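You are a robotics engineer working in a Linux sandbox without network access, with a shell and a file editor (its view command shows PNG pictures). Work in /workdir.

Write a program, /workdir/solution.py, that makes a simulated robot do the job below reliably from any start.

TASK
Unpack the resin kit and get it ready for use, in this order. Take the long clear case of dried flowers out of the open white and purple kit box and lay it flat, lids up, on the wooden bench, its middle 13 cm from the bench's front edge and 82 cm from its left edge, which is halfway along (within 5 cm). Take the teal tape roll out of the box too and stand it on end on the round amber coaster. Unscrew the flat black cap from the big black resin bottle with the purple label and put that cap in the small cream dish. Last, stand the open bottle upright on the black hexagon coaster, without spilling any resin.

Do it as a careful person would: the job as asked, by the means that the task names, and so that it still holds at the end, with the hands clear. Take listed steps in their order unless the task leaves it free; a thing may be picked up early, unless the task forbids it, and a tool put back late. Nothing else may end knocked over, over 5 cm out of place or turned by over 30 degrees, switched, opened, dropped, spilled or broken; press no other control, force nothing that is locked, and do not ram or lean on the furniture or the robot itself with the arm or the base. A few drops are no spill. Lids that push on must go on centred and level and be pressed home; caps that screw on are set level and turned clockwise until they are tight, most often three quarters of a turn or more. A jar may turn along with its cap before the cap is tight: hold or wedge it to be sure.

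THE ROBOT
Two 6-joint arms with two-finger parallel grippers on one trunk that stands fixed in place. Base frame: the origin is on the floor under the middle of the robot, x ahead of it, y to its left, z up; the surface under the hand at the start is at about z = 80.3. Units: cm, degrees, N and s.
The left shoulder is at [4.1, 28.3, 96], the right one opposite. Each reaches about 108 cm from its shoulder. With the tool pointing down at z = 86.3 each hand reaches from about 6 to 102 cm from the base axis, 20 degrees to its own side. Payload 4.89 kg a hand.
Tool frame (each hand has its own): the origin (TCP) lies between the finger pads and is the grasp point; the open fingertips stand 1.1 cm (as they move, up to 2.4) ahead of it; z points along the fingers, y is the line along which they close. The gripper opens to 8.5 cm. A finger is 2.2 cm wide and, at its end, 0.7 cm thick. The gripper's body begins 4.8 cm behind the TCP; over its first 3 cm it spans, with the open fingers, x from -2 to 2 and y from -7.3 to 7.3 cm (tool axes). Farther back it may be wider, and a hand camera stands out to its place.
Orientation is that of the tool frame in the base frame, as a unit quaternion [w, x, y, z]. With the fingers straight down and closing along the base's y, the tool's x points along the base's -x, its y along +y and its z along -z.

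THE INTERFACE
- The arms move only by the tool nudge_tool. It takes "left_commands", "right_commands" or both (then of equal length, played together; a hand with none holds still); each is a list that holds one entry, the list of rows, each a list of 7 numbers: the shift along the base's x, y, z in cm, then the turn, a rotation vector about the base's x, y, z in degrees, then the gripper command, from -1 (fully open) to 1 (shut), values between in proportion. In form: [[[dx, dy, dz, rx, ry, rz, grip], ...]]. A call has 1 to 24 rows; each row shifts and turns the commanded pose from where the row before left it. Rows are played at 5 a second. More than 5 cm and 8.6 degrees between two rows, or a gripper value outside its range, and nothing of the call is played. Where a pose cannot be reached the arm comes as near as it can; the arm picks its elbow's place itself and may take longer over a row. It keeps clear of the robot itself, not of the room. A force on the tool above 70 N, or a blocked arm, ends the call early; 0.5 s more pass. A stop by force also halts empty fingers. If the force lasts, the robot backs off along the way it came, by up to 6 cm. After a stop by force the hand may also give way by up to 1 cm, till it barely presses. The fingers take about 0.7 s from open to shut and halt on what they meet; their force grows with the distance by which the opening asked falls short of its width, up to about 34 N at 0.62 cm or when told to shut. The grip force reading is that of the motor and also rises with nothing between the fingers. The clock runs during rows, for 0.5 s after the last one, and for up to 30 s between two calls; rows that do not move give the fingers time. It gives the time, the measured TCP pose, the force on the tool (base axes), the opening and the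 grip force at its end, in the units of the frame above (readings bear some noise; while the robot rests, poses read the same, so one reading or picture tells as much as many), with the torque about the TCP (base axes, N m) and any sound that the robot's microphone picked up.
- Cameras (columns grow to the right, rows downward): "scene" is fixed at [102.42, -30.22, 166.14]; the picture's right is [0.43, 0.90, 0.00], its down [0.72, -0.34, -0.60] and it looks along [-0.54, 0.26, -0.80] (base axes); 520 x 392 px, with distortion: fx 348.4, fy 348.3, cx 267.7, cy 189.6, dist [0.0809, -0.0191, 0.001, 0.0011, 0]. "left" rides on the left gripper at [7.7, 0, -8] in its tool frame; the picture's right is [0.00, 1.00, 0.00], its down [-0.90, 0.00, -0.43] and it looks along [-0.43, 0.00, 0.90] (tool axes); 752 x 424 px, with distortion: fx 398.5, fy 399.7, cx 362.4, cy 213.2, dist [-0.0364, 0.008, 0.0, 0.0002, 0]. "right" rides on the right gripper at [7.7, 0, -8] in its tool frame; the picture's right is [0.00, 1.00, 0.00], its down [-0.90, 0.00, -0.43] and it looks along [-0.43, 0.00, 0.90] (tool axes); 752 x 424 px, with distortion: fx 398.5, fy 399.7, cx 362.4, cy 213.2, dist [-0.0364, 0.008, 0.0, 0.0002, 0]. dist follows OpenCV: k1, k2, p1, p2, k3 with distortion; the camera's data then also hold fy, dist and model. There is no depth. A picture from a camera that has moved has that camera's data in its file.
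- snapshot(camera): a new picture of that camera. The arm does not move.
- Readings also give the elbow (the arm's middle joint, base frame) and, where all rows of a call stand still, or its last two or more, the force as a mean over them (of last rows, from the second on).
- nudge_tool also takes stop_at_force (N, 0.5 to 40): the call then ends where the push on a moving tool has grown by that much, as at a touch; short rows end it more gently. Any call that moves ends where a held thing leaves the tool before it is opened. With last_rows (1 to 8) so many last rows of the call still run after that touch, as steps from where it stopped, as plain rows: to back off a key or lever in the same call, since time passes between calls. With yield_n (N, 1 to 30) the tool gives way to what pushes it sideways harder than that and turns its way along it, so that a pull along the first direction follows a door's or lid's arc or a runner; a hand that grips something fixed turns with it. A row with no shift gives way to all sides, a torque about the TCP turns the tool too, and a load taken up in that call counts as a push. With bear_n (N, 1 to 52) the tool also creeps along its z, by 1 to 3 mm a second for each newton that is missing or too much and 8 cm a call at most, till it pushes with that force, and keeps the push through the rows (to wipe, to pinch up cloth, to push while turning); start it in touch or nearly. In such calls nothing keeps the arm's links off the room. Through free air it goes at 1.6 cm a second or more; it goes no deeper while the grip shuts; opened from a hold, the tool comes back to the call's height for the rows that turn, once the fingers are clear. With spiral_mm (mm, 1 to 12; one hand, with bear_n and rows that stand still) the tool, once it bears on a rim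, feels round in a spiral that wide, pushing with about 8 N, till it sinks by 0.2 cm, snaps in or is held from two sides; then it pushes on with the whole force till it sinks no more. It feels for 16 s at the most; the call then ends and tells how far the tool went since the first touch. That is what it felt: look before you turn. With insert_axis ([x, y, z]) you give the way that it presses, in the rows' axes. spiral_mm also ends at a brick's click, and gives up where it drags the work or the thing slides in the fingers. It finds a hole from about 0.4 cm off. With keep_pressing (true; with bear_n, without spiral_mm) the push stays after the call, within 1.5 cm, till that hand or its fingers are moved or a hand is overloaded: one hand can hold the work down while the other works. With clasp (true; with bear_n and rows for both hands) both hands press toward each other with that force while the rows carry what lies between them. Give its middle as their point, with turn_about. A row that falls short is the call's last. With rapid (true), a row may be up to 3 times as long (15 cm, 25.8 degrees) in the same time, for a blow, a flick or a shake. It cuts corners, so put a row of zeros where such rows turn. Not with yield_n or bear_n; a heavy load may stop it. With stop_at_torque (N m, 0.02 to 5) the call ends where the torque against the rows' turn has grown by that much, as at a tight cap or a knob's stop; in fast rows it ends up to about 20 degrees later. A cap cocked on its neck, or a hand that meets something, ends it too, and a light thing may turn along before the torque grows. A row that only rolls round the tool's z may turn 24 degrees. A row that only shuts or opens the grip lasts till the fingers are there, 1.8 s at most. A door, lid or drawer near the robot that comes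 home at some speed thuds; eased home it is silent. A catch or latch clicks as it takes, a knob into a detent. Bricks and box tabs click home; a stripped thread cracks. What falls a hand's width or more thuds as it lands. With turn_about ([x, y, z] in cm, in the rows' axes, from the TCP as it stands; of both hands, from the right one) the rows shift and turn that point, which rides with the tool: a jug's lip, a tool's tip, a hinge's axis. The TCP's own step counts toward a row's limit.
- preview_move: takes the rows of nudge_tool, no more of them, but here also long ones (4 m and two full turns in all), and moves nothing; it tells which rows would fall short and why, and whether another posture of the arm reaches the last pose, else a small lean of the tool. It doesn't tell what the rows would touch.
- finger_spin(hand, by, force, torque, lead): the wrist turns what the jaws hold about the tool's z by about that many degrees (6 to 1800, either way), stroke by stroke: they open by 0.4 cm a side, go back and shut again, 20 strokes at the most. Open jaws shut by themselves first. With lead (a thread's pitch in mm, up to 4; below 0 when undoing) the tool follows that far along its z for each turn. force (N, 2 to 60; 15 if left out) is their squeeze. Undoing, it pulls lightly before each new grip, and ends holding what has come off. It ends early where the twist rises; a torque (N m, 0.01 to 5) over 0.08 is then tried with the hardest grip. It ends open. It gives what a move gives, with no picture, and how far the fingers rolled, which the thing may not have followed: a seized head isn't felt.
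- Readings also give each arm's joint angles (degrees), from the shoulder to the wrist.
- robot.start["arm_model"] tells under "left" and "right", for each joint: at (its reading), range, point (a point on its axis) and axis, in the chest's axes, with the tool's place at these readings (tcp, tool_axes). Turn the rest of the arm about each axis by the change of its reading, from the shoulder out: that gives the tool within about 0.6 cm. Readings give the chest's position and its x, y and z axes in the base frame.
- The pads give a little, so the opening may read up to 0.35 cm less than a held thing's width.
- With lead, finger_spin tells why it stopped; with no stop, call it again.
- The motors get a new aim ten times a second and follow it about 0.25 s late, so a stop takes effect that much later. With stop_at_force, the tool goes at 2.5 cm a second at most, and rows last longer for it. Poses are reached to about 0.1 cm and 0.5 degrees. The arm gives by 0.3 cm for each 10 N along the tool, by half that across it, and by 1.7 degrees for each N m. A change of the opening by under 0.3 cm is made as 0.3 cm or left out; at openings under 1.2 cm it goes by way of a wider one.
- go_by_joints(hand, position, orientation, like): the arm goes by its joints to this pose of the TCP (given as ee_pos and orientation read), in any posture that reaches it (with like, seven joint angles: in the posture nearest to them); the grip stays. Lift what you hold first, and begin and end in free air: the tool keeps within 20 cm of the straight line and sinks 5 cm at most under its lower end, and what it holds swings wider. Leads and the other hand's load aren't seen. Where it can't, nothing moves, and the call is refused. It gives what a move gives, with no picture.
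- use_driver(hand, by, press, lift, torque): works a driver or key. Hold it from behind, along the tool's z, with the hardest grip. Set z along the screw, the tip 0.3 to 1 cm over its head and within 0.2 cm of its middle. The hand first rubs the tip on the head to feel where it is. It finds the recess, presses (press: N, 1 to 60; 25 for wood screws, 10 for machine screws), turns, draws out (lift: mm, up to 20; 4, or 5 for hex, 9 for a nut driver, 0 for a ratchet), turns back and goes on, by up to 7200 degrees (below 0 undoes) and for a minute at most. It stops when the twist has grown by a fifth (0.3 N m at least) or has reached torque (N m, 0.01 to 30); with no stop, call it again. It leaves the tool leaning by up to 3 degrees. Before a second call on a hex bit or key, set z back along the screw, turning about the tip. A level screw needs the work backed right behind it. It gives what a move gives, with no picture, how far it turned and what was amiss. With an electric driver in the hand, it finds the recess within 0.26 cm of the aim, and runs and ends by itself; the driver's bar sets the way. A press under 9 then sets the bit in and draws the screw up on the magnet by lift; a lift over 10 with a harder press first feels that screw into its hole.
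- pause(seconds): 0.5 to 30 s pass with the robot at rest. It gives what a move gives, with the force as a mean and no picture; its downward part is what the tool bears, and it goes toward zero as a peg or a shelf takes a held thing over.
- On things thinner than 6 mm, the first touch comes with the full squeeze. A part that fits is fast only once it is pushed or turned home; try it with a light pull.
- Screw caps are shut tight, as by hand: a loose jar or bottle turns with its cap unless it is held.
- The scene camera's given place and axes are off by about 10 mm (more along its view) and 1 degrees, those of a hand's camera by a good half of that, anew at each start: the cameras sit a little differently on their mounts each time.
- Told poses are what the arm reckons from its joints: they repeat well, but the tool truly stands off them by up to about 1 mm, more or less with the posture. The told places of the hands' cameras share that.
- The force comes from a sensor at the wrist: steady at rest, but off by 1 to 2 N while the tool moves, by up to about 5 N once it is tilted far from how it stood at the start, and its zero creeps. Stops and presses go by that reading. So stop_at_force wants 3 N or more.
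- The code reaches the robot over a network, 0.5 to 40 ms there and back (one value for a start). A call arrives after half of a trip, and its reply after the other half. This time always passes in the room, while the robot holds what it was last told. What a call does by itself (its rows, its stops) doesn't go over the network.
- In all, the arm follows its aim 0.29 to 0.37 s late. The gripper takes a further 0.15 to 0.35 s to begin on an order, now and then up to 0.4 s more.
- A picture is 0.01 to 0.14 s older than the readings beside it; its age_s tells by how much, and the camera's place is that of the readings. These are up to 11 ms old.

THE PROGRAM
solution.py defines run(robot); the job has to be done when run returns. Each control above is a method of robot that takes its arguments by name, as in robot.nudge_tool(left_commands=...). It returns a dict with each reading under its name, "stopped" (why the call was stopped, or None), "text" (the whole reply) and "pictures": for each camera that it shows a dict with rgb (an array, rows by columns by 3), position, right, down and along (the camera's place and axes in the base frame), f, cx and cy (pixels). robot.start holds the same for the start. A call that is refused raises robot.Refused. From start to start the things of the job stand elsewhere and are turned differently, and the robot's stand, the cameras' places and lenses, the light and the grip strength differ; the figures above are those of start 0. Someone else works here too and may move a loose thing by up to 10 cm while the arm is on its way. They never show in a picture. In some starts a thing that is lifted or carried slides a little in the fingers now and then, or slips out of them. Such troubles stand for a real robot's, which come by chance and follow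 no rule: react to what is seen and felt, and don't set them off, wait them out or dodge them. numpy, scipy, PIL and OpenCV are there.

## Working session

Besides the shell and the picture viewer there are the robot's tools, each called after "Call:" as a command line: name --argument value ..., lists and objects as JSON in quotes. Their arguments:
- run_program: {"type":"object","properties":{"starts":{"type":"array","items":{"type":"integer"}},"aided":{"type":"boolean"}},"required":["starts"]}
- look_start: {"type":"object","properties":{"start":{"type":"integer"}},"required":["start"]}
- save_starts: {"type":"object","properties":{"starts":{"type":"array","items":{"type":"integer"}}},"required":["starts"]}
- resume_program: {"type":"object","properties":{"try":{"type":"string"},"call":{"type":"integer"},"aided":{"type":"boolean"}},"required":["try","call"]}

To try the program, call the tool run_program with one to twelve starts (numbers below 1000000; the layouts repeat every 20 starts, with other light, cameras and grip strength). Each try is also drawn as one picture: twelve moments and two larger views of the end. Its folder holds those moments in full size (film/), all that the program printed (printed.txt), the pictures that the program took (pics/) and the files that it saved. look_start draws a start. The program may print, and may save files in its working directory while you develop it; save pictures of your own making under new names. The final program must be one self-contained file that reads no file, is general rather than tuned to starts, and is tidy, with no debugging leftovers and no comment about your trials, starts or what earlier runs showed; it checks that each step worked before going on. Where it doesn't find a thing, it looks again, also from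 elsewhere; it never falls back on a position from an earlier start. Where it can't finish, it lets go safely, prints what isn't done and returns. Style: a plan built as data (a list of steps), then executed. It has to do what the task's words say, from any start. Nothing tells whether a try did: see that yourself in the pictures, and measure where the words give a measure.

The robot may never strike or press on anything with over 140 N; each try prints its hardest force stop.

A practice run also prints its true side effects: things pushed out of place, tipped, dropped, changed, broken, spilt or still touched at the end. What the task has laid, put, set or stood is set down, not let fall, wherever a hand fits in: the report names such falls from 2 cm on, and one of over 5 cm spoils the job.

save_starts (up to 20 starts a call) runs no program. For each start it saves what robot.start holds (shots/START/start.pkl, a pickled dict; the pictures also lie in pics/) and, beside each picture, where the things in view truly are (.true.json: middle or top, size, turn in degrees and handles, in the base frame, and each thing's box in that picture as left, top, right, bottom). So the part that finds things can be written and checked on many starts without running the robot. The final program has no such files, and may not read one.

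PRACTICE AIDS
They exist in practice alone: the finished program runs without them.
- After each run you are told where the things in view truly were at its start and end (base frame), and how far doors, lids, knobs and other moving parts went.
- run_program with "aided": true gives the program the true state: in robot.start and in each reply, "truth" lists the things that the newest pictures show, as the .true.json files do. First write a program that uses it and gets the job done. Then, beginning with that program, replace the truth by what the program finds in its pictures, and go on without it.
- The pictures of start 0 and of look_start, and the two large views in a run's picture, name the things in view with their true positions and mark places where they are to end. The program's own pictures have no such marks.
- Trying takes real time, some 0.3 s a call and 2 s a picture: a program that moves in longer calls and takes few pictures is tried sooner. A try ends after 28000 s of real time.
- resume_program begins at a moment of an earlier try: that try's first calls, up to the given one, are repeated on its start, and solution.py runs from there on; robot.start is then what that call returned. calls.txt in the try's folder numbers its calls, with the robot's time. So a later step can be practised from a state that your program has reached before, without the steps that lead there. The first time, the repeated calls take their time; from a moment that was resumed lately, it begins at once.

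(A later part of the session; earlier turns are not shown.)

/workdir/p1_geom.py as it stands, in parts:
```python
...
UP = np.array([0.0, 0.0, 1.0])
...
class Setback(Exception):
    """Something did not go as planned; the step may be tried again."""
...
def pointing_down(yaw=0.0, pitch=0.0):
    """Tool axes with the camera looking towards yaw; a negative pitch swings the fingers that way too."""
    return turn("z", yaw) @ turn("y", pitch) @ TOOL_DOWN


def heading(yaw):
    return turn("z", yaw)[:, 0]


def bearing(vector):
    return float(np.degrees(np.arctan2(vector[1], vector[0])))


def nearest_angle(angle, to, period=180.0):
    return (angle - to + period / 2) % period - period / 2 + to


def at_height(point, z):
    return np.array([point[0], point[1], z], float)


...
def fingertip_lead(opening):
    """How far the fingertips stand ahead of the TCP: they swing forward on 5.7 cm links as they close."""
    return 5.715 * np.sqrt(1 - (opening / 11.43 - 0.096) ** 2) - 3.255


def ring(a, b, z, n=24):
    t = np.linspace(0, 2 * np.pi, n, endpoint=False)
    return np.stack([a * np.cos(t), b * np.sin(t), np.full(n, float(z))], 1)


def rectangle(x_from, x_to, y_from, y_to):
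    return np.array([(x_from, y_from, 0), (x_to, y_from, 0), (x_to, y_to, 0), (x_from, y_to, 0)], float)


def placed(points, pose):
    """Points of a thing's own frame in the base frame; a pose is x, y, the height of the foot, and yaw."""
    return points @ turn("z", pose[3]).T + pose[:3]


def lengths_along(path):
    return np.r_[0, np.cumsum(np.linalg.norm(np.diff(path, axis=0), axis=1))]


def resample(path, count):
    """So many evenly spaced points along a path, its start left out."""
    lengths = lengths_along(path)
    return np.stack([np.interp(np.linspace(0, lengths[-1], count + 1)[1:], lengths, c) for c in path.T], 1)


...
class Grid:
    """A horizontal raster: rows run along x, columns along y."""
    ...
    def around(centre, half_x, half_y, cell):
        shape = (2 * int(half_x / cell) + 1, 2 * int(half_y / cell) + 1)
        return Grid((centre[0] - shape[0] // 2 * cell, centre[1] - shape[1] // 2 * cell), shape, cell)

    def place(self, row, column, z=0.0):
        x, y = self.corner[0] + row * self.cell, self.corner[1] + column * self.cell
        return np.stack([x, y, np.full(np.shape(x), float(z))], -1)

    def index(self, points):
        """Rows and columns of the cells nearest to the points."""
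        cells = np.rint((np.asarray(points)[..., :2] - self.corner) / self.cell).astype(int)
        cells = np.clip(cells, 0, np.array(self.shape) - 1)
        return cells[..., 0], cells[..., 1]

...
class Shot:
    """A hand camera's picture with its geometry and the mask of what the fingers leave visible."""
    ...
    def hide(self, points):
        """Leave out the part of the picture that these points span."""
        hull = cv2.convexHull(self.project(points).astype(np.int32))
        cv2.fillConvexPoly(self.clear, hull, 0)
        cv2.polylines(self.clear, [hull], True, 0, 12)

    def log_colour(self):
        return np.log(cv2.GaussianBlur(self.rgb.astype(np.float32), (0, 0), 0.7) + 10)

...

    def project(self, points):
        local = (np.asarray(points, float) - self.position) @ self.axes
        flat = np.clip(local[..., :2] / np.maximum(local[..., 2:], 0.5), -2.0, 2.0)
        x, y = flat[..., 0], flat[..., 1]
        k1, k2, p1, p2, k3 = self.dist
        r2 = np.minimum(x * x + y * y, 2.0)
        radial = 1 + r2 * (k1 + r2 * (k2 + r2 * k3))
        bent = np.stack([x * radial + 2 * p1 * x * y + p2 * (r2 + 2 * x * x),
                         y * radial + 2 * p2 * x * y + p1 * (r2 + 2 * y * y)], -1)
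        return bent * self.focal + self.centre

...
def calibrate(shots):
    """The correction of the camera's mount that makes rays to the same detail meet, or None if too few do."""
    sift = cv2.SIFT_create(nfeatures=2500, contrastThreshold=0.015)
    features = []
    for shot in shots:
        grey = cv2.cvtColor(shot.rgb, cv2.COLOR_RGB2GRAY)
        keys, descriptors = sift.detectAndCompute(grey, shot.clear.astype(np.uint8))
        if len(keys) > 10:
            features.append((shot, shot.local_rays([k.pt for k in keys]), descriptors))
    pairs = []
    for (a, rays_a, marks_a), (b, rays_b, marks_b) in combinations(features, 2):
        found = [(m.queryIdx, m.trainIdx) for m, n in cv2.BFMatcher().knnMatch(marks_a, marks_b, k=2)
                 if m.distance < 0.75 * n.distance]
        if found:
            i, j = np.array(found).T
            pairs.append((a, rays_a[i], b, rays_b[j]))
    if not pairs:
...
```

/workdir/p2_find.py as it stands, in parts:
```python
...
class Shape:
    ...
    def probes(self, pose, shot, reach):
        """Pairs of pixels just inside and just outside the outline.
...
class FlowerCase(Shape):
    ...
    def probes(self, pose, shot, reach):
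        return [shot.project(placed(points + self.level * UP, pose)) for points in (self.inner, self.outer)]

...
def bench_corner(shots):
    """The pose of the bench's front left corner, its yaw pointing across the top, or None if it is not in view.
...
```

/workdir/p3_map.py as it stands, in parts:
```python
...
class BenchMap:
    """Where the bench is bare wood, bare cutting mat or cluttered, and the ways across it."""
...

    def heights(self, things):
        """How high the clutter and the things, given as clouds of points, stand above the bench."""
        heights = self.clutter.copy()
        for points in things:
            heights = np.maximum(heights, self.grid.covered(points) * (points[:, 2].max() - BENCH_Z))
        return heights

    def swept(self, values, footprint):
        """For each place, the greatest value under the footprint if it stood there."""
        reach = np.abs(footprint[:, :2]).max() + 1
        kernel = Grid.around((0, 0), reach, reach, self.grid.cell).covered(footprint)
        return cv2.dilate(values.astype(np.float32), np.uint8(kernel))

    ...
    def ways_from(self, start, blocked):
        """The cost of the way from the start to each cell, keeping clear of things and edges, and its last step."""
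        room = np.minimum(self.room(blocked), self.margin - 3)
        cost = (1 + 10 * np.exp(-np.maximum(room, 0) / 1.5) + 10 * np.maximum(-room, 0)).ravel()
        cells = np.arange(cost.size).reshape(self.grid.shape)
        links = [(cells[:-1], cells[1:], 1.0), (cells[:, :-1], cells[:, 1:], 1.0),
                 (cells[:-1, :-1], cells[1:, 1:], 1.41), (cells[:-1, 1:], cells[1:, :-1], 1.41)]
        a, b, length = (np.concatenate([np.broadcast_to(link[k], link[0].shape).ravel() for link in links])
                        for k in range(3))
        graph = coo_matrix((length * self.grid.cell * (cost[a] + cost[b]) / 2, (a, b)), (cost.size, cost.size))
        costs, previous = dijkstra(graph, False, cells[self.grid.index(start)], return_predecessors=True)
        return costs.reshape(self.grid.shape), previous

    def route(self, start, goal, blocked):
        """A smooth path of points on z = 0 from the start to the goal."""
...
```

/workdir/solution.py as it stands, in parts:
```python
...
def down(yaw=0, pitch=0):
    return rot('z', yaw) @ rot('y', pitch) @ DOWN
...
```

```bash
cd /workdir; python3 - <<'E'
s=open('p3_map.py').read()
s=s.replace("(1 + 10 * np.exp(-np.maximum(room, 0) / 1.5) + 10 * np.maximum(-room, 0))","(1 + 3 * np.exp(-np.maximum(room, 0) / 1.5) + 4 * np.maximum(-room, 0))")
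s=s.replace('''    def heights(self, things):''','''    def floor(self, point):
        return BENCH_Z + 0.3 * self.mat[self.grid.index(point)]

    def heights(self, things):''')
open('p3_map.py','w').write(s)
E
cat > p4_hand.py <<'E'


# ---------------------------------------------------------------- the hands

@dataclass(frozen=True)
class Grasp:
    """How a thing is taken from above and carried."""
    width: float
    opening: float
    height: float  # of the TCP over the thing's foot
    travel: float  # of the thing's foot over the bench
    weight: float = 0.0  # in N, if enough to be felt


GRASPS = {
    CASE: Grasp(5.3, 7.2, 0.25 + fingertip_lead(5.3), 2.5),
    TAPE: Grasp(4.5, 7.0, 3.6, 2.5),
    BOTTLE: Grasp(3.76, 7.0, 8.3, 1.7, 2.5),
    OPEN_BOTTLE: Grasp(3.76, 7.0, 8.3, 1.7, 2.5),
    CAP: Grasp(2.75, 4.6, 0.3 + fingertip_lead(2.8), 2.8),
}


class Hand:
    """One arm with its gripper and camera. Its tool always has the axes pointing_down(yaw, pitch)."""

    def __init__(self, robot, side):
        self.robot, self.side = robot, side
        self.outward = 1 if side == "left" else -1
        self.shoulder = np.array([4.1, 28.3 * self.outward])
        self.reply, self.grip, self.yaw = robot.start, -1.0, 0.0
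        self.mount, self.wood = np.zeros(6), None
        self.holding, self.steadying, self.unladen = None, False, np.zeros(3)

    @property
    def position(self):
        return np.array(self.reply[self.side + "_ee_pos"], float)

    @property
    def axes(self):
        return Rotation.from_quat(np.roll(self.reply[self.side + "_orientation"], -1)).as_matrix()

    @property
    def angles(self):
        """The measured yaw and pitch."""
        yaw = nearest_angle(bearing(self.axes[:, 1]) - 90, self.yaw, 360)
        fingers = self.axes[:, 2]
        return np.array([yaw, np.degrees(np.arctan2(-fingers @ heading(yaw), -fingers[2]))])

    @property
    def opening(self):
        return float(self.reply[self.side + "_width"])

    @property
    def force(self):
        return np.array(self.reply[self.side + "_wrist_force"], float)

    @property
    def load_pose(self):
        """Where the held thing is, if it has not slid."""
        return np.r_[self.position - GRASPS[self.holding].height * UP, self.yaw]

    def play(self, rows, **options):
        """Play rows of shifts and turns; tells whether they ran to their end."""
        rows = [[*map(float, row), self.grip] for row in rows]
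        for first in range(0, len(rows), 24):
            self.reply = self.robot.nudge_tool(**{self.side + "_commands": [rows[first:first + 24]]}, **options)
            if self.holding and self.grip == 1 and abs(self.opening - GRASPS[self.holding].width) > 0.7:
                raise Setback(f"the {self.holding.name} is not between the fingers")
            if self.reply["stopped"]:
                return False
        return True

    def move(self, path, yaw=None, pitch=None, step=4.0, rest=0, **options):
        """Go to a point or along several, turning evenly on the way, and stand still for so many rows."""
        path, start = np.vstack([self.position, path]), self.angles
        change = np.array([start[0] if yaw is None else yaw, start[1] if pitch is None else pitch]) - start
        askew = Rotation.from_matrix(self.axes @ pointing_down(*start).T).as_rotvec(degrees=True)
        count = int(max(lengths_along(path)[-1] / step, (np.linalg.norm(change) + np.linalg.norm(askew)) / 8)) + 1
        axes = [Rotation.from_rotvec((1 - share) * askew, degrees=True)
                * Rotation.from_matrix(pointing_down(*(start + share * change))) for share in np.linspace(0, 1, count + 1)]
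        shifts = np.diff(np.vstack([path[0], resample(path, count)]), axis=0)
        turns = [(b * a.inv()).as_rotvec(degrees=True) for a, b in zip(axes, axes[1:])]
        self.yaw = start[0] + change[0]
        return self.play(np.vstack([np.c_[shifts, turns], np.zeros((rest, 6))]), **options)

    def reach(self, point, yaw=None, pitch=None):
        """Go to a point in free air, and make sure of having got there."""
        for _ in range(3):
            self.move(point, yaw, pitch, step=3)
            if np.linalg.norm(self.position - point) < 0.25:
                return
        raise Setback(f"the {self.side} hand cannot reach")

    def feel_way(self, point):
        """Go slowly to a point, giving up at a touch."""
        if not self.move(point, step=0.7, rest=3, stop_at_force=4):
            raise Setback(f"something is in the way of the {self.side} hand")
        self.unladen = self.force

    def jaws(self, opening):
        grip = float(np.clip(1 - 2 * opening / FULL_OPENING, -1, 1))
        if grip != self.grip:
            self.grip = grip
            self.play(np.zeros((3, 6)))

    def rise(self):
        if self.position[2] < SAFE_Z - 0.5:
            self.move(at_height(self.position, SAFE_Z), step=2.5)

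    def park(self):
        self.let_go()
        home = np.array([40, 56 * self.outward, 112])
        if np.linalg.norm(self.position - home) > 3:
            self.move(home, 0, 0)

    def picture(self):
        return self.robot.snapshot(camera=self.side)["pictures"][self.side]

    def look(self):
        """A picture from where the hand is, with what it holds left out."""
        shot = Shot(self.picture(), self.opening, self.mount, self.wood)
        if self.holding:
            for slide in (0, 1.5):
                shot.hide(placed(self.holding.body * 1.08 - slide * UP, self.load_pose))
        return shot

    def face(self, target, distance, yaw, lean):
        """Point the camera at the target from that distance, lean degrees off straight down."""
        self.rise()
        self.jaws(FULL_OPENING)
        pitch = CAMERA_LEAN - lean
        sight = np.sin(np.radians(lean)) * heading(yaw) - np.cos(np.radians(lean)) * UP
        position = np.asarray(target[:3], float) - distance * sight - pointing_down(yaw, pitch) @ CAMERA_AT
        self.move(at_height(position, max(position[2], SAFE_Z)), yaw, pitch, rest=2)

    def shut_on(self, shape):
        self.holding = shape
        self.jaws(0)

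    def touch_down(self):
        """Lower the hand until it, or what it holds, rests on something."""
        self.move(at_height(self.position, BENCH_Z + 1.5), step=0.25, stop_at_force=4)

    def bears_load(self):
        return self.unladen[2] - self.force[2] > GRASPS[self.holding].weight / 2

    def take_up(self):
        """Feel the held bottle stand, grip it anew if it has slid down, and lift it just clear."""
        grasp = GRASPS[self.holding]
        for _ in range(5):
            self.touch_down()
            if self.load_pose[2] > BENCH_Z + 0.8:
                self.jaws(grasp.width + 0.6)
                self.feel_way(at_height(self.position, BENCH_Z + 0.2 + grasp.height))
                self.jaws(0)
            self.move(self.position + grasp.travel * UP, step=0.6, rest=3)
            if self.bears_load():
                return
        raise Setback(f"the {self.holding.name} keeps sliding down")

    def let_go(self):
        """Set down whatever is between the fingers, ease the grip so that it settles, and draw back clear of it."""
        shape, self.holding = self.holding, None
        if self.steadying:
            self.steadying = False
            self.jaws(GRASPS[BOTTLE].opening)
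            self.move(self.position - 14 * self.axes[:, 2], step=2)
        elif shape and self.opening > 0.5:
            self.touch_down()
            self.jaws(self.opening + 0.7)
            if shape is not CAP:
                self.jaws(GRASPS[shape].opening)
        self.rise()
E
cat > p5_job.py <<'E'


# ---------------------------------------------------------------- the job

CASE_SPOT, WORKING_SPOT = "the case's spot", "the working spot"
CASE_FROM_CORNER = np.array([13.0, -82.0, 0.0])
STEADY_YAW = -95.0

# x, y towards the hand's own side, y offset, distance, yaw, lean; the first two show the bench's edges
SURVEY_VIEWS = ((44, 38, 0, 55, 0, 0), (50, 26, 0, 55, 0, 0), (82, 20, -5, 52, 0, 25),
                (64, 18, -8, 32, 70, 25), (64, 18, -8, 42, 0, 5), (64, 18, -8, 32, -70, 25))
# distance, yaw, lean
CLOSE_VIEWS = ((30, 0, 40), (32, 50, 30), (32, -50, 30), (48, 0, 15))
SWEEP_POINTS = tuple((x, y, BENCH_Z) for x in (48, 76) for y in (-60, -30, 0, 30, 55))
# the heights at which a thing's foot is sought
FEET = {CASE: (80.0, 82.5, 85.0), TAPE: (80.0, 82.5), CAP: (80.0, 80.6)}


class Job:
    """The two hands, what they have seen, and the things they can do."""

    def __init__(self, robot):
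        self.hands = self.left, self.right = Hand(robot, "left"), Hand(robot, "right")
        self.poses, self.last_shot = {}, {}
        self.map, self.surveys = None, 0

    def use(self, hand):
        for other in self.hands:
            if other is not hand:
                other.park()
        return hand

    def hand_for(self, *things):
        """The hand that has the least far to reach."""
        if BOTTLE in things or OPEN_BOTTLE in things or CAP in things:
            return self.right
        points = [self.poses[thing] for thing in things if thing in self.poses] or [(60, 0)]
        return min(self.hands, key=lambda hand: max(gap(hand.shoulder, point) for point in points))

    def let_go(self):
        for hand in (self.right, self.left):
            if hand.holding:
                self.poses[hand.holding] = np.r_[at_height(hand.position, BENCH_Z), hand.yaw]
            hand.let_go()

    # ------------------------------------------------------------ looking

    def survey(self):
        """Correct both cameras, find the bench's corner and the things, and map the rest."""
        extra, self.surveys = 4 * self.surveys, self.surveys + 1
        shots = []
        for hand in self.hands:
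            self.use(hand)
            pictures = []
            for x, y, offset, distance, yaw, lean in SURVEY_VIEWS:
                hand.face((x - extra / 2, (y + extra) * hand.outward + offset, BENCH_Z), distance + extra, yaw, lean)
                pictures.append(hand.picture())
            rough = [Shot(picture, hand.opening) for picture in pictures]
            mount = calibrate(rough)
            if mount is None:
                raise Setback(f"the {hand.side} camera shows too little detail")
            hand.mount = mount
            hand.wood = np.median(np.concatenate([shot.log_colour()[shot.clear > 0] for shot in rough[:2]]), 0)
            shots.append([Shot(picture, hand.opening, mount, hand.wood) for picture in pictures])
        corner = bench_corner(shots[0][:2] + shots[1][:2])
        if corner is None:
            raise Setback("the bench's corner is not in view")
        shots = shots[0] + shots[1]
        self.poses = {}
        for shape in (CASE, TAPE, BOTTLE, AMBER, HEXAGON, DISH):
            self.spot(shape, shots, Grid.around((64, -5), 36, 78, 0.25))
        self.map = BenchMap(shots, corner, {shape: pose for shape, pose in self.poses.items() if pose[2] < BENCH_Z + 1})
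        self.poses[CASE_SPOT] = np.r_[placed(CASE_FROM_CORNER, corner), corner[3] + 90]

    def is_surveyed(self):
        return self.map is not None

    def spot(self, shape, shots, grid):
        """Note where the pictures show the thing within the grid; tells whether they do."""
        score, pose = locate(shape, shots, grid, FEET.get(shape, (BENCH_Z + 0.2,)))
        if score < shape.sure:
            return False
        self.poses[shape], self.last_shot[shape] = pose, shots[-1]
        return True

    def inspect(self, hand, shape):
        """Look for the thing about where it last was, from one side after the other."""
        last = self.poses[shape]
        broadside = nearest_angle(last[3] + 90, 0) if shape.period == 180 else 0
        for distance, yaw, lean in CLOSE_VIEWS:
            self.use(hand).face(last[:3] + shape.height / 2 * UP, distance, broadside + yaw, lean)
            if self.spot(shape, [hand.look()], Grid.around(last, distance / 2 + 3, distance / 2 + 3, 0.25)):
                return True
        return False

    def sweep(self, shape):
        """Look for the thing all over the bench."""
        for point in sorted(SWEEP_POINTS, key=lambda point: gap(point, self.poses.get(shape, (0, 0)))):
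            hand = self.use(self.left if point[1] > 0 else self.right)
            hand.face(point, 48, 0, 15)
            if self.spot(shape, [hand.look()], Grid.around(point, 22, 26, 0.25)):
                return True
        return False

    def find(self, hand, shape):
        if not (shape in self.poses and self.inspect(hand, shape) or self.sweep(shape) and self.inspect(hand, shape)):
            raise Setback(f"the {shape.name} is nowhere to be seen")

    def glimpse(self, hand, shape):
        """Look at a thing past the hand's load, which hides a part of it."""
        shots = [hand.look()]
        score, pose = refine(shape, self.poses[shape], shots, (0.8, 0.35, 0.12), False)
        if score > 0.7 * shape.sure and gap(pose, self.poses[shape]) < 1.5:
            self.poses[shape] = pose
            return True
        return self.spot(shape, shots, Grid.around(self.poses[shape], 18, 18, 0.25))

    def rests_on(self, shape, place):
        """Whether the pictures show the thing at its place."""
        hand = self.hand_for(shape, place)
        if hand.holding:
            return False
        if place in self.poses and isinstance(place, str):
            self.find(hand, shape)
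            return gap(self.poses[shape], self.poses[place]) < 3 and self.poses[shape][2] < BENCH_Z + 1
        self.find(hand, place)
        self.find(hand, shape)
        return gap(self.poses[shape], self.poses[place]) < 1.6

    # ------------------------------------------------------------ picking up and setting down

    def heights(self, *left_out):
        return self.map.heights([placed(shape.body, pose) for shape, pose in self.poses.items()
                                 if isinstance(shape, Shape) and shape not in left_out])

    def headroom(self, shape, yaws, *left_out):
        """For each place, how high a carried thing must be for it and the hand to pass over what is there."""
        grasp, heights = GRASPS[shape], self.heights(shape, *left_out)
        margin = 0.3 if grasp.weight else 2.5
        load = ring(np.abs(shape.body[:, 0]).max() + margin, grasp.width / 2 + margin, 0)
        under_load, under_hand = (self.map.swept(heights, np.vstack([placed(outline, [0, 0, 0, yaw]) for yaw in yaws]))
                                  for outline in (load, rectangle(-11, 7, -7.5, 7.5)))
        return np.maximum(under_load + 1.5, under_hand - grasp.height - 2)

    def pick(self, hand, shape, towards):
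        """Take the thing, just seen from aside, after a second look from above; the hand's yaw is about towards."""
        def yaw_for(pose):
            return nearest_angle(pose[3], towards) if shape.period else towards

        grasp, pose, aside = GRASPS[shape], self.poses[shape], self.last_shot[shape]
        over = pose[:3] + (shape.height + 9.5) * UP - 3 * heading(bearing(pose[:2] - hand.shoulder))
        hand.move([at_height(over, max(over[2], SAFE_Z)), over], yaw_for(pose), 0, rest=2)
        above = hand.look()
        if not self.spot(shape, [aside, above], Grid.around(pose, 12, 12, 0.25)):
            raise Setback(f"the {shape.name} has been moved")
        pose = self.poses[shape]
        hand.jaws(grasp.opening)
        hand.reach(pose[:3] + max(shape.height + 3.5, grasp.height + 2.5) * UP, yaw_for(pose), 0)
        if agreement(shape, pose, [hand.look()], 0.7) < shape.sure / 2:
            raise Setback(f"the {shape.name} has been moved")
        hand.feel_way(pose[:3] + grasp.height * UP)
        hand.shut_on(shape)

    def carry(self, hand, place, yaw, short=0.0):
        """Carry the load, as low as what lies on the way allows, to so far short of the place."""
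        grasp, goal = GRASPS[hand.holding], self.poses[place]
        headroom = self.headroom(hand.holding, (hand.yaw, yaw), place)
        path = self.map.route(hand.position, goal, headroom > grasp.travel)
        path = path[:max(1, sum(gap(point, goal) >= short for point in path))]
        if grasp.weight:
            hand.take_up()
            hops = int(lengths_along(path)[-1] / 3) + 1
            for point, angle in zip(resample(path, hops), np.linspace(hand.yaw, yaw, hops + 1)[1:]):
                if not hand.move(at_height(point, hand.position[2]), angle, step=1, rest=3) or not hand.bears_load():
                    hand.take_up()
        else:
            still_ahead = np.maximum.accumulate(headroom[self.map.grid.index(path)][::-1])[::-1]
            path[:, 2] = BENCH_Z + grasp.height + np.maximum(still_ahead, grasp.travel)
            if not (hand.move(path[0], step=1) and hand.move(path, yaw, step=1.5, rest=2)):
                raise Setback(f"the way of the {hand.holding.name} is blocked")

    def deliver(self, hand, place):
        """Bring the load over a coaster or dish, looking again on the way, as it may have been moved."""
        self.carry(hand, place, hand.yaw, short=10)
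        self.glimpse(hand, place)
        for _ in range(3):
            self.carry(hand, place, hand.yaw)
            if not self.glimpse(hand, place):
                break
            if gap(hand.position, self.poses[place]) < 0.8:
                return
        raise Setback(f"the {place.name} is not under the {hand.holding.name}")

    def transfer(self, shape, place):
        """Put the thing on a coaster, in the dish or on a spot of the bench."""
        hand = self.hand_for(shape, place)
        if isinstance(place, Shape):
            if not hand.holding:
                self.pick(hand, shape, -90 if self.poses[place][1] > self.poses[shape][1] else 90)
            self.deliver(hand, place)
        else:
            self.pick(hand, shape, -90 * hand.outward)
            self.carry(hand, place, nearest_angle(self.poses[place][3], hand.yaw))
        self.let_go()

    # ------------------------------------------------------------ opening the bottle

    def working_spots(self):
        """The mask of the places where both hands can work on the bottle."""
        bench, heights = self.map, self.heights(BOTTLE)
        points, upright = bench.grid.points(), [0, 0, 0, STEADY_YAW]
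        foot = placed(BOTTLE.outer, upright)
        level = (bench.swept(~bench.wood, foot) == 0) | (bench.swept(~bench.mat, foot) == 0)
        free = (bench.swept(heights, foot) == 0) & (bench.swept(heights, placed(rectangle(-19, 0, -7.5, 7.5), upright)) < 2.5)
        apart = [np.linalg.norm((points - self.poses[shape][:3])[..., :2], axis=2) > least
                 for shape, least in ((HEXAGON, 11), (DISH, 13.5))]
        in_reach = (points[..., 0] < 72) & (np.abs(points[..., 1] + 8) < 27) & (bench.margin > 7)
        return level & free & apart[0] & apart[1] & in_reach

    def bottle_is_handy(self):
        for shape in (DISH, HEXAGON, BOTTLE):
            self.find(self.right, shape)
        bottle = self.poses[BOTTLE]
        return self.working_spots()[self.map.grid.index(bottle)] and abs(nearest_angle(bottle[3] - STEADY_YAW, 0)) < 15

    def bring_bottle(self):
        """Carry the shut bottle to a working spot near its coaster, on bare wood if there is one."""
        bench, room = self.map, self.map.room(~self.working_spots())
        ways, _ = bench.ways_from(self.poses[BOTTLE], self.headroom(BOTTLE, [STEADY_YAW]) > GRASPS[BOTTLE].travel)
        onward = np.linalg.norm((bench.grid.points() - self.poses[HEXAGON][:3])[..., :2], axis=2)
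        cost = 0.4 * ways + onward + 25 * bench.mat + 30 * np.maximum(1.5 - room, 0)
        self.poses[WORKING_SPOT] = np.r_[bench.grid.place(*np.unravel_index(cost.argmin(), cost.shape)), STEADY_YAW]
        self.transfer(BOTTLE, WORKING_SPOT)

    def steady_bottle(self):
        """Hold the bottle from the left, low down; gives the place of its foot's middle."""
        left, right, pose = self.left, self.right, self.poses[BOTTLE]
        right.move(pose[:3] + 22.5 * UP, nearest_angle(pose[3], STEADY_YAW) + 180, 0, rest=2)
        left.jaws(GRASPS[BOTTLE].opening)
        for back in (14, 8):
            yaw = nearest_angle(pose[3], STEADY_YAW)
            hold = at_height(pose, self.map.floor(pose) + 4.7) - 1.6 * heading(yaw)
            left.reach(hold - back * pointing_down(yaw, -50)[:, 2], yaw, -50)
            if back == 14:
                if not self.spot(BOTTLE, [self.last_shot[BOTTLE], right.look()], Grid.around(pose, 12, 12, 0.25)):
                    raise Setback("the resin bottle has been moved")
                pose = self.poses[BOTTLE]
        left.steadying = True
        left.feel_way(hold)
        left.jaws(0)
        if abs(left.opening - GRASPS[BOTTLE].width) > 0.4:
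            raise Setback("the left hand has not got the resin bottle")
        across = left.axes[:, 1]
        foot = at_height(pose[:3] - (pose[:3] - left.position) @ across * across, self.map.floor(pose))
        self.poses[BOTTLE] = np.r_[foot, left.angles[0]]
        return foot

    def unscrew(self):
        """Turn the cap anticlockwise, stroke by stroke, until a light pull lifts it off."""
        if not self.bottle_is_handy():
            self.bring_bottle()
            return
        foot, hand, grasp = self.steady_bottle(), self.right, GRASPS[CAP]
        middle = self.left.yaw + 180
        hand.jaws(grasp.opening)
        hand.reach(foot + (BOTTLE.height + 4) * UP, middle - 55, 0)
        hand.feel_way(foot + (BOTTLE.height - CAP.height + grasp.height) * UP)
        for _ in range(12):
            hand.shut_on(CAP)
            hand.move(hand.position + 0.09 * UP, middle + 55, 0, rest=2)
            seat = hand.position
            self.poses[OPEN_BOTTLE] = self.poses.pop(BOTTLE)
            if hand.move(seat + 0.8 * UP, step=0.15, stop_at_force=5):
                hand.move(seat + 2 * UP, middle, step=0.5)
                return
            self.poses[BOTTLE], hand.holding = self.poses.pop(OPEN_BOTTLE), None
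            hand.jaws(grasp.width + 1.3)
            hand.move(seat, middle - 55)
        raise Setback("the cap does not come off")

    def cap_is_off(self):
        return OPEN_BOTTLE in self.poses


# ---------------------------------------------------------------- the plan

@dataclass(frozen=True)
class Step:
    what: str
    act: Callable
    is_done: Callable
    things: tuple = ()


PLAN = [
    Step("look over the bench", Job.survey, Job.is_surveyed),
    Step("lay the flower case on the bench", Job.transfer, Job.rests_on, (CASE, CASE_SPOT)),
    Step("stand the tape roll on the amber coaster", Job.transfer, Job.rests_on, (TAPE, AMBER)),
    Step("bring the bottle to where both hands can work on it", Job.bring_bottle, Job.bottle_is_handy),
    Step("unscrew the cap", Job.unscrew, Job.cap_is_off),
    Step("put the cap in the cream dish", Job.transfer, Job.rests_on, (CAP, DISH)),
    Step("stand the open bottle on the hexagon coaster", Job.transfer, Job.rests_on, (OPEN_BOTTLE, HEXAGON)),
]
ATTEMPTS = 6


def achieve(robot, job, step):
    """Work at a step until its check says that it is done, or the attempts are used up."""
    for attempts_left in range(ATTEMPTS, -1, -1):
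        try:
            if step.is_done(job, *step.things):
                return True
            if attempts_left:
                step.act(job, *step.things)
        except (Setback, robot.Refused) as trouble:
            print(f"{step.what}: {trouble}")
            job.let_go()
    return False


def first_failure(robot, job, steps):
    return next((step for step in steps if not achieve(robot, job, step)), None)


def run(robot):
    job = Job(robot)
    try:
        failed = first_failure(robot, job, PLAN)
        undone = PLAN[PLAN.index(failed):] if failed else [
            step for step in PLAN[:-1] if step.things and not achieve(robot, job, step)]
    finally:
        job.let_go()
        job.use(None)
    for step in undone:
        print("Not done:", step.what)
    if not undone:
        print("All done.")
E
cat > devhook.py <<'E'


# ================= dev hook (not part of the final file)
import pickle as _pk, builtins as _b, time as _time
_NAMES = {CASE: 'dried flower case', TAPE: 'teal tape roll', AMBER: 'amber resin coaster', HEXAGON: 'black hexagon coaster',
          DISH: 'cream trinket dish', BOTTLE: 'black resin bottle', OPEN_BOTTLE: 'black resin bottle', CAP: 'flat black cap'}
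_T, _S = {}, dict(n=0, calls=0, job=None, t=0)
def _log(*a):
    with open('log.txt', 'a') as f: f.write(' '.join(map(str, a)) + '\n')
def print(*a):
    _log('###', *a); _b.print(f"[{_S['t']:.0f}]", *a)
def _r(v, n=2): return np.round(np.asarray(v, float), n).tolist()
def _who(k=2):
    import sys
    f, out = sys._getframe(k), []
    while f and len(out) < 3:
        n = f.f_code.co_name
        if n not in ('play', 'move', 'picture', 'look', 'w', '<genexpr>', '<listcomp>', 'nudge_tool', 'snapshot'): out.append(n)
        f = f.f_back
    return '<'.join(out)
class _Proxy:
    def __init__(s, r): s.r = r; s.start = r.start; s.Refused = r.Refused; s.note(r.start)
    def note(s, r):
        job = _S['job']; held = [_NAMES.get(h.holding) for h in job.hands] if job else []
        for t in r.get('truth', []):
            o, n = _T.get(t['name']), t['name']
            if o and 'centre' in t and n in _NAMES.values() and n not in held and not (n == 'flat black cap' and 'black resin bottle' in held):
                if np.linalg.norm(np.array(t['centre']) - o['centre']) > 1.2 and n not in _S.get('was', []):
                    print('MOVED', n, o['centre'], '->', t['centre'], t['yaw'], t['tilt'])
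            _T[n] = t
        if job: _S['was'] = held + ['flat black cap'] * ('black resin bottle' in held) if any(held) or 'let_go' not in _who(2) else _S.get('was', [])
    def nudge_tool(s, **k):
        h = 'left' if 'left_commands' in k else 'right'
        r = s.r.nudge_tool(**k); s.note(r); _S['calls'] += 1; _S['t'] = r['time_s']
        job = _S['job']; hand = job.left if h == 'left' else job.right; x = ''
        t = _T.get(_NAMES.get(hand.holding))
        if t: x = f"rel={_r(np.array(t['centre']) - r[h + '_ee_pos'], 1)} yaw={t['yaw']} tilt={t['tilt']}"
        st = (r['stopped'] or '').replace('the force on the tool changed by as much as was asked', 'TOUCH').split(';')[0]
        extra = [f'{a}: {v}'[:90] for a, v in r.items() if not a.startswith(('left_', 'right_', 'chest', 'left joints', 'right joints')) and a not in ('text', 'stopped', 'time_s', 'truth', 'pictures')]
        _log(f"{_S['calls']:3d} {r['time_s']:6.1f} {_who():32s} {h[0]} p={r[h+'_ee_pos']} F={r[h+'_wrist_force']} w={r[h+'_width']}", x, st, extra or '')
        if _S['calls'] == 3: _log(list(r.keys()))
        return r
    def snapshot(s, camera):
        r = s.r.snapshot(camera=camera); s.note(r); _S['calls'] += 1
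        job = _S['job']; hand = job.left if camera == 'left' else job.right
        tag = _who().split('<')[0]
        _pk.dump(dict(pic=r['pictures'][camera], truth=list(_T.values()), width=hand.opening, mount=hand.mount, wood=hand.wood,
                      held=hand.holding and (hand.holding.name, hand.load_pose)), open(f"snap_{_S['n']:02d}_{camera}_{tag}.pkl", 'wb'))
        _log(f"{_S['calls']:3d} snap {_S['n']} {camera} {tag}"); _S['n'] += 1
        return r
def _err(shape, pose):
    t = _T.get(_NAMES.get(shape))
    if t is None or pose is None: return ''
    e = _r(pose[:3] - np.r_[t['centre'][:2], t['foot_top_z'][0]])
    return f"err={e}" + (f" dyaw={nearest_angle(pose[3] - t['yaw'], 0):.1f}" if shape.period == 180 else '')
_locate, _refine, _agreement, _Job_init, _run = locate, refine, agreement, Job.__init__, run
def locate(shape, shots, *a, **k):
    t = _time.process_time(); r = _locate(shape, shots, *a, **k)
    _log(f"      LOC {shape.name} n={len(shots)} s={r[0]:.2f}", None if r[1] is None else _r(r[1], 1), _err(shape, r[1]), f'{_time.process_time() - t:.1f}s'); return r
def refine(shape, *a):
    r = _refine(shape, *a)
    if _who(1).startswith('refine<glimpse'): _log(f"      GLIMPSE {shape.name} s={r[0]:.2f}", _r(r[1], 1), _err(shape, r[1]))
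    return r
def agreement(shape, pose, shots, reach=0.0):
    r = _agreement(shape, pose, shots, reach)
    if reach == 0.7: _log(f"      AGREE {shape.name} s={r:.2f}")
    return r
def _init(self, robot): _Job_init(self, robot); _S['job'] = self
Job.__init__ = _init
def run(robot):
    _run(_Proxy(robot))
E
cat > build.sh <<'E'
#!/bin/bash
cd /workdir
cat p[0-9]_*.py > solution.py
[ "$1" = dev ] && cat devhook.py >> solution.py
python3 -c "import ast;ast.parse(open('solution.py').read())" && wc -l solution.py
E
chmod +x build.sh; ./build.sh dev; python3 -c "
exec(open('/workdir/solution.py').read()); print('ok')"; rm -f log.txt
```

```text
1168 solution.py
[0] ok
```

Call:
run_program --starts '[0]' --aided true

```text
start 0: the program crashed; ended at 48 s after 27 calls; force stops 0; side effects: none; picture: runs/007_start0/film.png
truly, at the start (base frame, cm): dried flower case middle [74.6, -4.7, 85.9], turned -90.0 degrees; craft bench top [43.5, -20.0, 80.0], turned -90.0 degrees; teal tape roll middle [77.0, 5.0, 85.2], turned -90.0 degrees; amber resin coaster middle [34.7, 22.3, 80.3], turned -8.0 degrees; black resin bottle middle [78.2, -32.0, 86.0], turned -105.0 degrees; cream trinket dish middle [35.0, -31.0, 81.0], turned -178.0 degrees; black hexagon coaster middle [44.9, 1.2, 80.3], turned 59.0 degrees; flat black cap middle [78.2, -32.0, 91.4], turned -105.0 degrees; gold jump ring middle [66.2, -37.2, 80.4], turned -90.0 degrees; gold jump ring middle [65.8, -36.4, 80.4], turned 60.0 degrees; gold jump ring middle [65.9, -35.4, 80.4], turned 109.0 degrees; gold jump ring middle [67.1, -37.6, 80.4], turned -40.0 degrees; key ring middle [67.1, -33.0, 81.0], turned 50.0 degrees; large zip bag middle [68.5, -37.7, 80.5]; gold jump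 ring middle [68.0, -37.4, 80.4], turned 10.0 degrees; key ring middle [66.8, -32.6, 80.8], turned -20.0 degrees
truly, at the end (base frame, cm): dried flower case middle [74.6, -4.7, 85.9], turned -90.0 degrees; craft bench top [43.5, -20.0, 80.0], turned -90.0 degrees; teal tape roll middle [77.0, 5.0, 85.2], turned -90.0 degrees; amber resin coaster middle [34.7, 22.3, 80.3], turned -8.0 degrees; black resin bottle middle [78.2, -32.0, 86.0], turned -105.0 degrees; cream trinket dish middle [35.0, -31.0, 81.0], turned -178.0 degrees; black hexagon coaster middle [44.9, 1.2, 80.3], turned 59.0 degrees; deep paperweight mould middle [61.0, -55.5, 81.0], turned -90.0 degrees; bookmark mould middle [60.5, -66.0, 80.3], turned -86.0 degrees; square tile mould middle [67.5, -56.0, 80.4], turned -96.0 degrees; blue wiping cloth middle [69.3, 49.8, 80.3], its own corners [[60.1, 57.7, 80.3], [61.3, 41.1, 80.4], [78.0, 42.1, 80.3], [76.8, 58.7, 80.3]], 100% lying open; round coaster mould middle [69.5, -67.0, 80.5], turned -90.0 degrees
truly, parts that move: pink blossom lid turns from 0 (shut) to 100 (open) degrees: -0 at the start, -0 to -0 on the way, -0 at the end; purple sprig lid turns from 0 (shut) to 100 (open) degrees: -0 at the start, -0 to -0 on the way, -0 at the end; blue blossom lid turns from 0 (shut) to 100 (open) degrees: -0 at the start, -0 to -0 on the way, -0 at the end; warm mica box lid turns from 0 (shut) to 165 (open) degrees: -0 at the start, -0 to -0 on the way, -0 at the end; teal sprig lid turns from 0 (shut) to 100 (open) degrees: -0 at the start, -0 to -0 on the way, -0 at the end; lamp box lid turns from 0 (shut) to 165 (open) degrees: -0 at the start, -0 to -0 on the way, -0 at the end; purple blossom lid turns from 0 (shut) to 100 (open) degrees: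 -0 at the start, -0 to -0 on the way, -0 at the end; yellow sprig lid turns from 0 (shut) to 100 (open) degrees: -0 at the start, -0 to -0 on the way, -0 at the end
Traceback (most recent call last):
  File "solution.py", line 1168, in run
    _run(_Proxy(robot))
    ~~~~^^^^^^^^^^^^^^^
  File "solution.py", line 1088, in run
    failed = first_failure(robot, job, PLAN)
  File "solution.py", line 1082, in first_failure
    return next((step for step in steps if not achieve(robot, job, step)), None)
  File "solution.py", line 1082, in <genexpr>
    return next((step for step in steps if not achieve(robot, job, step)), None)
                                               ~~~~~~~^^^^^^^^^^^^^^^^^^
  File "solution.py", line 1074, in achieve
    step.act(job, *step.things)
    ~~~~~~~~^^^^^^^^^^^^^^^^^^^
  File "solution.py", line 831, in survey
    self.spot(shape, shots, Grid.around((64, -5), 36, 78, 0.25))
    ~~~~~~~~~^^^^^^^^^^^^^^^^^^^^^^^^^^^^^^^^^^^^^^^^^^^^^^^^^^^
  File "solution.py", line 840, in spot
    score, pose = locate(shape, shots, grid, FEET.get(shape, (BENCH_Z + 0.2,)))
                  ~~~~~~^^^^^^^^^^^^^^^^^^^^^^^^^^^^^^^^^^^^^^^^^^^^^^^^^^^^^^^
  File "solution.py", line 1155, in locate
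    t = _time.process_time(); r = _locate(shape, shots, *a, **k)
                                  ~~~~~~~^^^^^^^^^^^^^^^^^^^^^^^
  File "solution.py", line 467, in locate
    seeds.sort(key=lambda pose: -agreement(shape, pose, shots, 1.0))
    ~~~~~~~~~~^^^^^^^^^^^^^^^^^^^^^^^^^^^^^^^^^^^^^^^^^^^^^^^^^^^^^^
  File "solution.py", line 467, in <lambda>
    seeds.sort(key=lambda pose: -agreement(shape, pose, shots, 1.0))
                                 ~~~~~~~~~^^^^^^^^^^^^^^^^^^^^^^^^^
  File "solution.py", line 1162, in agreement
    r = _agreement(shape, pose, shots, reach)
  File "solution.py", line 419, in agreement
    inner, outer = sample(shape.likeness(shot), pixels).reshape(2, -1)
                   ~~~~~~^^^^^^^^^^^^^^^^^^^^^^^^^^^^^^
  File "solution.py", line 98, in sample
    return cv2.remap(image, px[None, :, 0], px[None, :, 1], cv2.INTER_LINEAR)[0]
           ~~~~~~~~~^^^^^^^^^^^^^^^^^^^^^^^^^^^^^^^^^^^^^^^^^^^^^^^^^^^^^^^^^
cv2.error: OpenCV(4.12.0) /io/opencv/modules/imgproc/src/imgwarp.cpp:1703: error: (-215:Assertion failed) !_map1.empty() in function 'remap'
```

```bash
cd /workdir; python3 - <<'E'
s=open('p2_find.py').read()
s=s.replace('''    for shot in shots:
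        pixels = np.concatenate(shape.probes(pose, shot, reach))
''','''    for shot in shots:
        if not shot.faces(pose[:3] + shape.level * UP):
            continue
        pixels = np.concatenate(shape.probes(pose, shot, reach))
''')
open('p2_find.py','w').write(s)
s=open('p1_geom.py').read()
s=s.replace('''    def project(self, points):''','''    def faces(self, point):
        """Whether the point lies in the picture or near its border."""
        x, y, z = (point - self.position) @ self.axes
        return abs(x) < 1.2 * z and abs(y) < 0.9 * z

    def project(self, points):''')
open('p1_geom.py','w').write(s)
E
./build.sh dev; cut -c1-200 runs/007_start0/log.txt | tail -32 | grep -v "snap\|face<"; head -5 runs/007_start0/log.txt | cut -c1-700
```

```text
1175 solution.py
  1    2.3 park<use<survey                  r p=[39.99, -55.91, 112.0] F=[0.0, 0.3, -0.1] w=8.52   
 14   21.9 park<use<survey                  l p=[39.93, 56.06, 111.95] F=[-0.2, -0.2, -0.6] w=8.52   
      LOC flower case n=12 s=0.82 [74.5, -4.8, 85.3, 90.1] err=[-0.1, -0.09, 0.02] dyaw=0.1 4.1s
      LOC tape roll n=12 s=0.68 [76.9, 5.0, 83.0, 0.0] err=[-0.05, 0.02, 0.18] 1.8s
 27   47.8 park<use<run                     r p=[39.9, -55.97, 112.0] F=[-0.1, 0.1, -0.1] w=8.52   
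  1    2.3 park<use<survey                  r p=[39.99, -55.91, 112.0] F=[0.0, 0.3, -0.1] w=8.52   
  2    4.9 face<survey<achieve              l p=[47.54, 38.03, 124.47] F=[0.6, -0.4, 0.4] w=8.52   
  3 snap 0 left survey
  4    6.8 face<survey<achieve              l p=[53.41, 26.01, 124.4] F=[-0.3, 0.1, 0.3] w=8.52   
  5 snap 1 left survey
```

Call:
run_program --starts '[0]' --aided true

```text
start 0: the program ran to its end; ended at 482 s after 273 calls; force stops 0; side effects: amber blank on the floor; amber blank was pushed out of place; picture: runs/008_start0/film.png
truly, at the start (base frame, cm): dried flower case middle [74.6, -4.7, 85.9], turned -90.0 degrees; craft bench top [43.5, -20.0, 80.0], turned -90.0 degrees; teal tape roll middle [77.0, 5.0, 85.2], turned -90.0 degrees; amber resin coaster middle [34.7, 22.3, 80.3], turned -8.0 degrees; black resin bottle middle [78.2, -32.0, 86.0], turned -105.0 degrees; cream trinket dish middle [35.0, -31.0, 81.0], turned -178.0 degrees; black hexagon coaster middle [44.9, 1.2, 80.3], turned 59.0 degrees; flat black cap middle [78.2, -32.0, 91.4], turned -105.0 degrees; gold jump ring middle [66.2, -37.2, 80.4], turned -90.0 degrees; gold jump ring middle [65.8, -36.4, 80.4], turned 60.0 degrees; gold jump ring middle [65.9, -35.4, 80.4], turned 109.0 degrees; gold jump ring middle [67.1, -37.6, 80.4], turned -40.0 degrees; key ring middle [67.1, -33.0, 81.0], turned 50.0 degrees; large zip bag middle [68.5, -37.7, 80.5]; gold jump ring middle [68.0, -37.4, 80.4], turned 10.0 degrees; key ring middle [66.8, -32.6, 80.8], turned -20.0 degrees
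truly, at the end (base frame, cm): dried flower case middle [43.9, -20.1, 80.5], turned -90.0 degrees; craft bench top [43.5, -20.0, 80.0], turned -90.0 degrees; teal tape roll middle [34.8, 22.3, 82.4], turned -81.0 degrees; black resin bottle middle [78.2, -32.0, 86.0], turned -105.0 degrees; cream trinket dish middle [35.0, -31.0, 81.0], turned -178.0 degrees; black hexagon coaster middle [44.9, 1.2, 80.3], turned 59.0 degrees; deep paperweight mould middle [61.0, -55.5, 81.0], turned -90.0 degrees; bookmark mould middle [60.5, -66.0, 80.3], turned -86.0 degrees; square tile mould middle [67.5, -56.0, 80.4], turned -96.0 degrees; red blossom lid middle [42.4, -25.4, 81.1], turned to -0.0 degrees (shut 0.0, open 100.0); blue wiping cloth middle [69.3, 49.8, 80.3], its own corners [[60.1, 57.7, 80.3], [61.3, 41.1, 80.4], [78.0, 42.1, 80.3], [76.8, 58.7, 80.3]], 100% lying open; pink sprig lid middle [45.4, -25.4, 81.1], turned to -0.0 degrees (shut 0.0, open 100.0); dried red blossom middle [42.4, -25.3, 80.3], turned 33.0 degrees; dried pink sprig middle [45.2, -25.3, 80.3], turned 106.0 degrees; round coaster mould middle [69.5, -67.0, 80.5], turned -90.0 degrees
truly, parts that move: pink blossom lid turns from 0 (shut) to 100 (open) degrees: -0 at the start, -0 to -0 on the way, -0 at the end; purple sprig lid turns from 0 (shut) to 100 (open) degrees: -0 at the start, -0 to -0 on the way, -0 at the end; blue blossom lid turns from 0 (shut) to 100 (open) degrees: -0 at the start, -0 to -0 on the way, -0 at the end; warm mica box lid turns from 0 (shut) to 165 (open) degrees: -0 at the start, -0 to -0 on the way, -0 at the end; teal sprig lid turns from 0 (shut) to 100 (open) degrees: -0 at the start, -0 to -0 on the way, 0 at the end; lamp box lid turns from 0 (shut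) to 165 (open) degrees: -0 at the start, -0 to -0 on the way, -0 at the end; purple blossom lid turns from 0 (shut) to 100 (open) degrees: -0 at the start, -0 to -0 on the way, -0 at the end; yellow sprig lid turns from 0 (shut) to 100 (open) degrees: -0 at the start, -0 to -0 on the way, -0 at the end
[120] MOVED amber resin coaster [34.7, 22.3, 80.3] -> [-18.4, 21.7, 1.5] 0.0 14
[122] stand the tape roll on the amber coaster: the amber coaster is not under the tape roll
[122] MOVED amber resin coaster [-18.4, 21.7, 1.5] -> [-18.5, 21.5, 0.3] 26.0 0
[187] stand the tape roll on the amber coaster: the amber coaster is nowhere to be seen
[245] stand the tape roll on the amber coaster: the amber coaster is nowhere to be seen
[304] stand the tape roll on the amber coaster: the amber coaster is nowhere to be seen
[362] stand the tape roll on the amber coaster: the amber coaster is nowhere to be seen
[421] stand the tape roll on the amber coaster: the amber coaster is nowhere to be seen
[480] stand the tape roll on the amber coaster: the amber coaster is nowhere to be seen
[482] Not done: stand the tape roll on the amber coaster
[482] Not done: bring the bottle to where both hands can work on it
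[482] Not done: unscrew the cap
[482] Not done: put the cap in the cream dish
[482] Not done: stand the open bottle on the hexagon coaster
```

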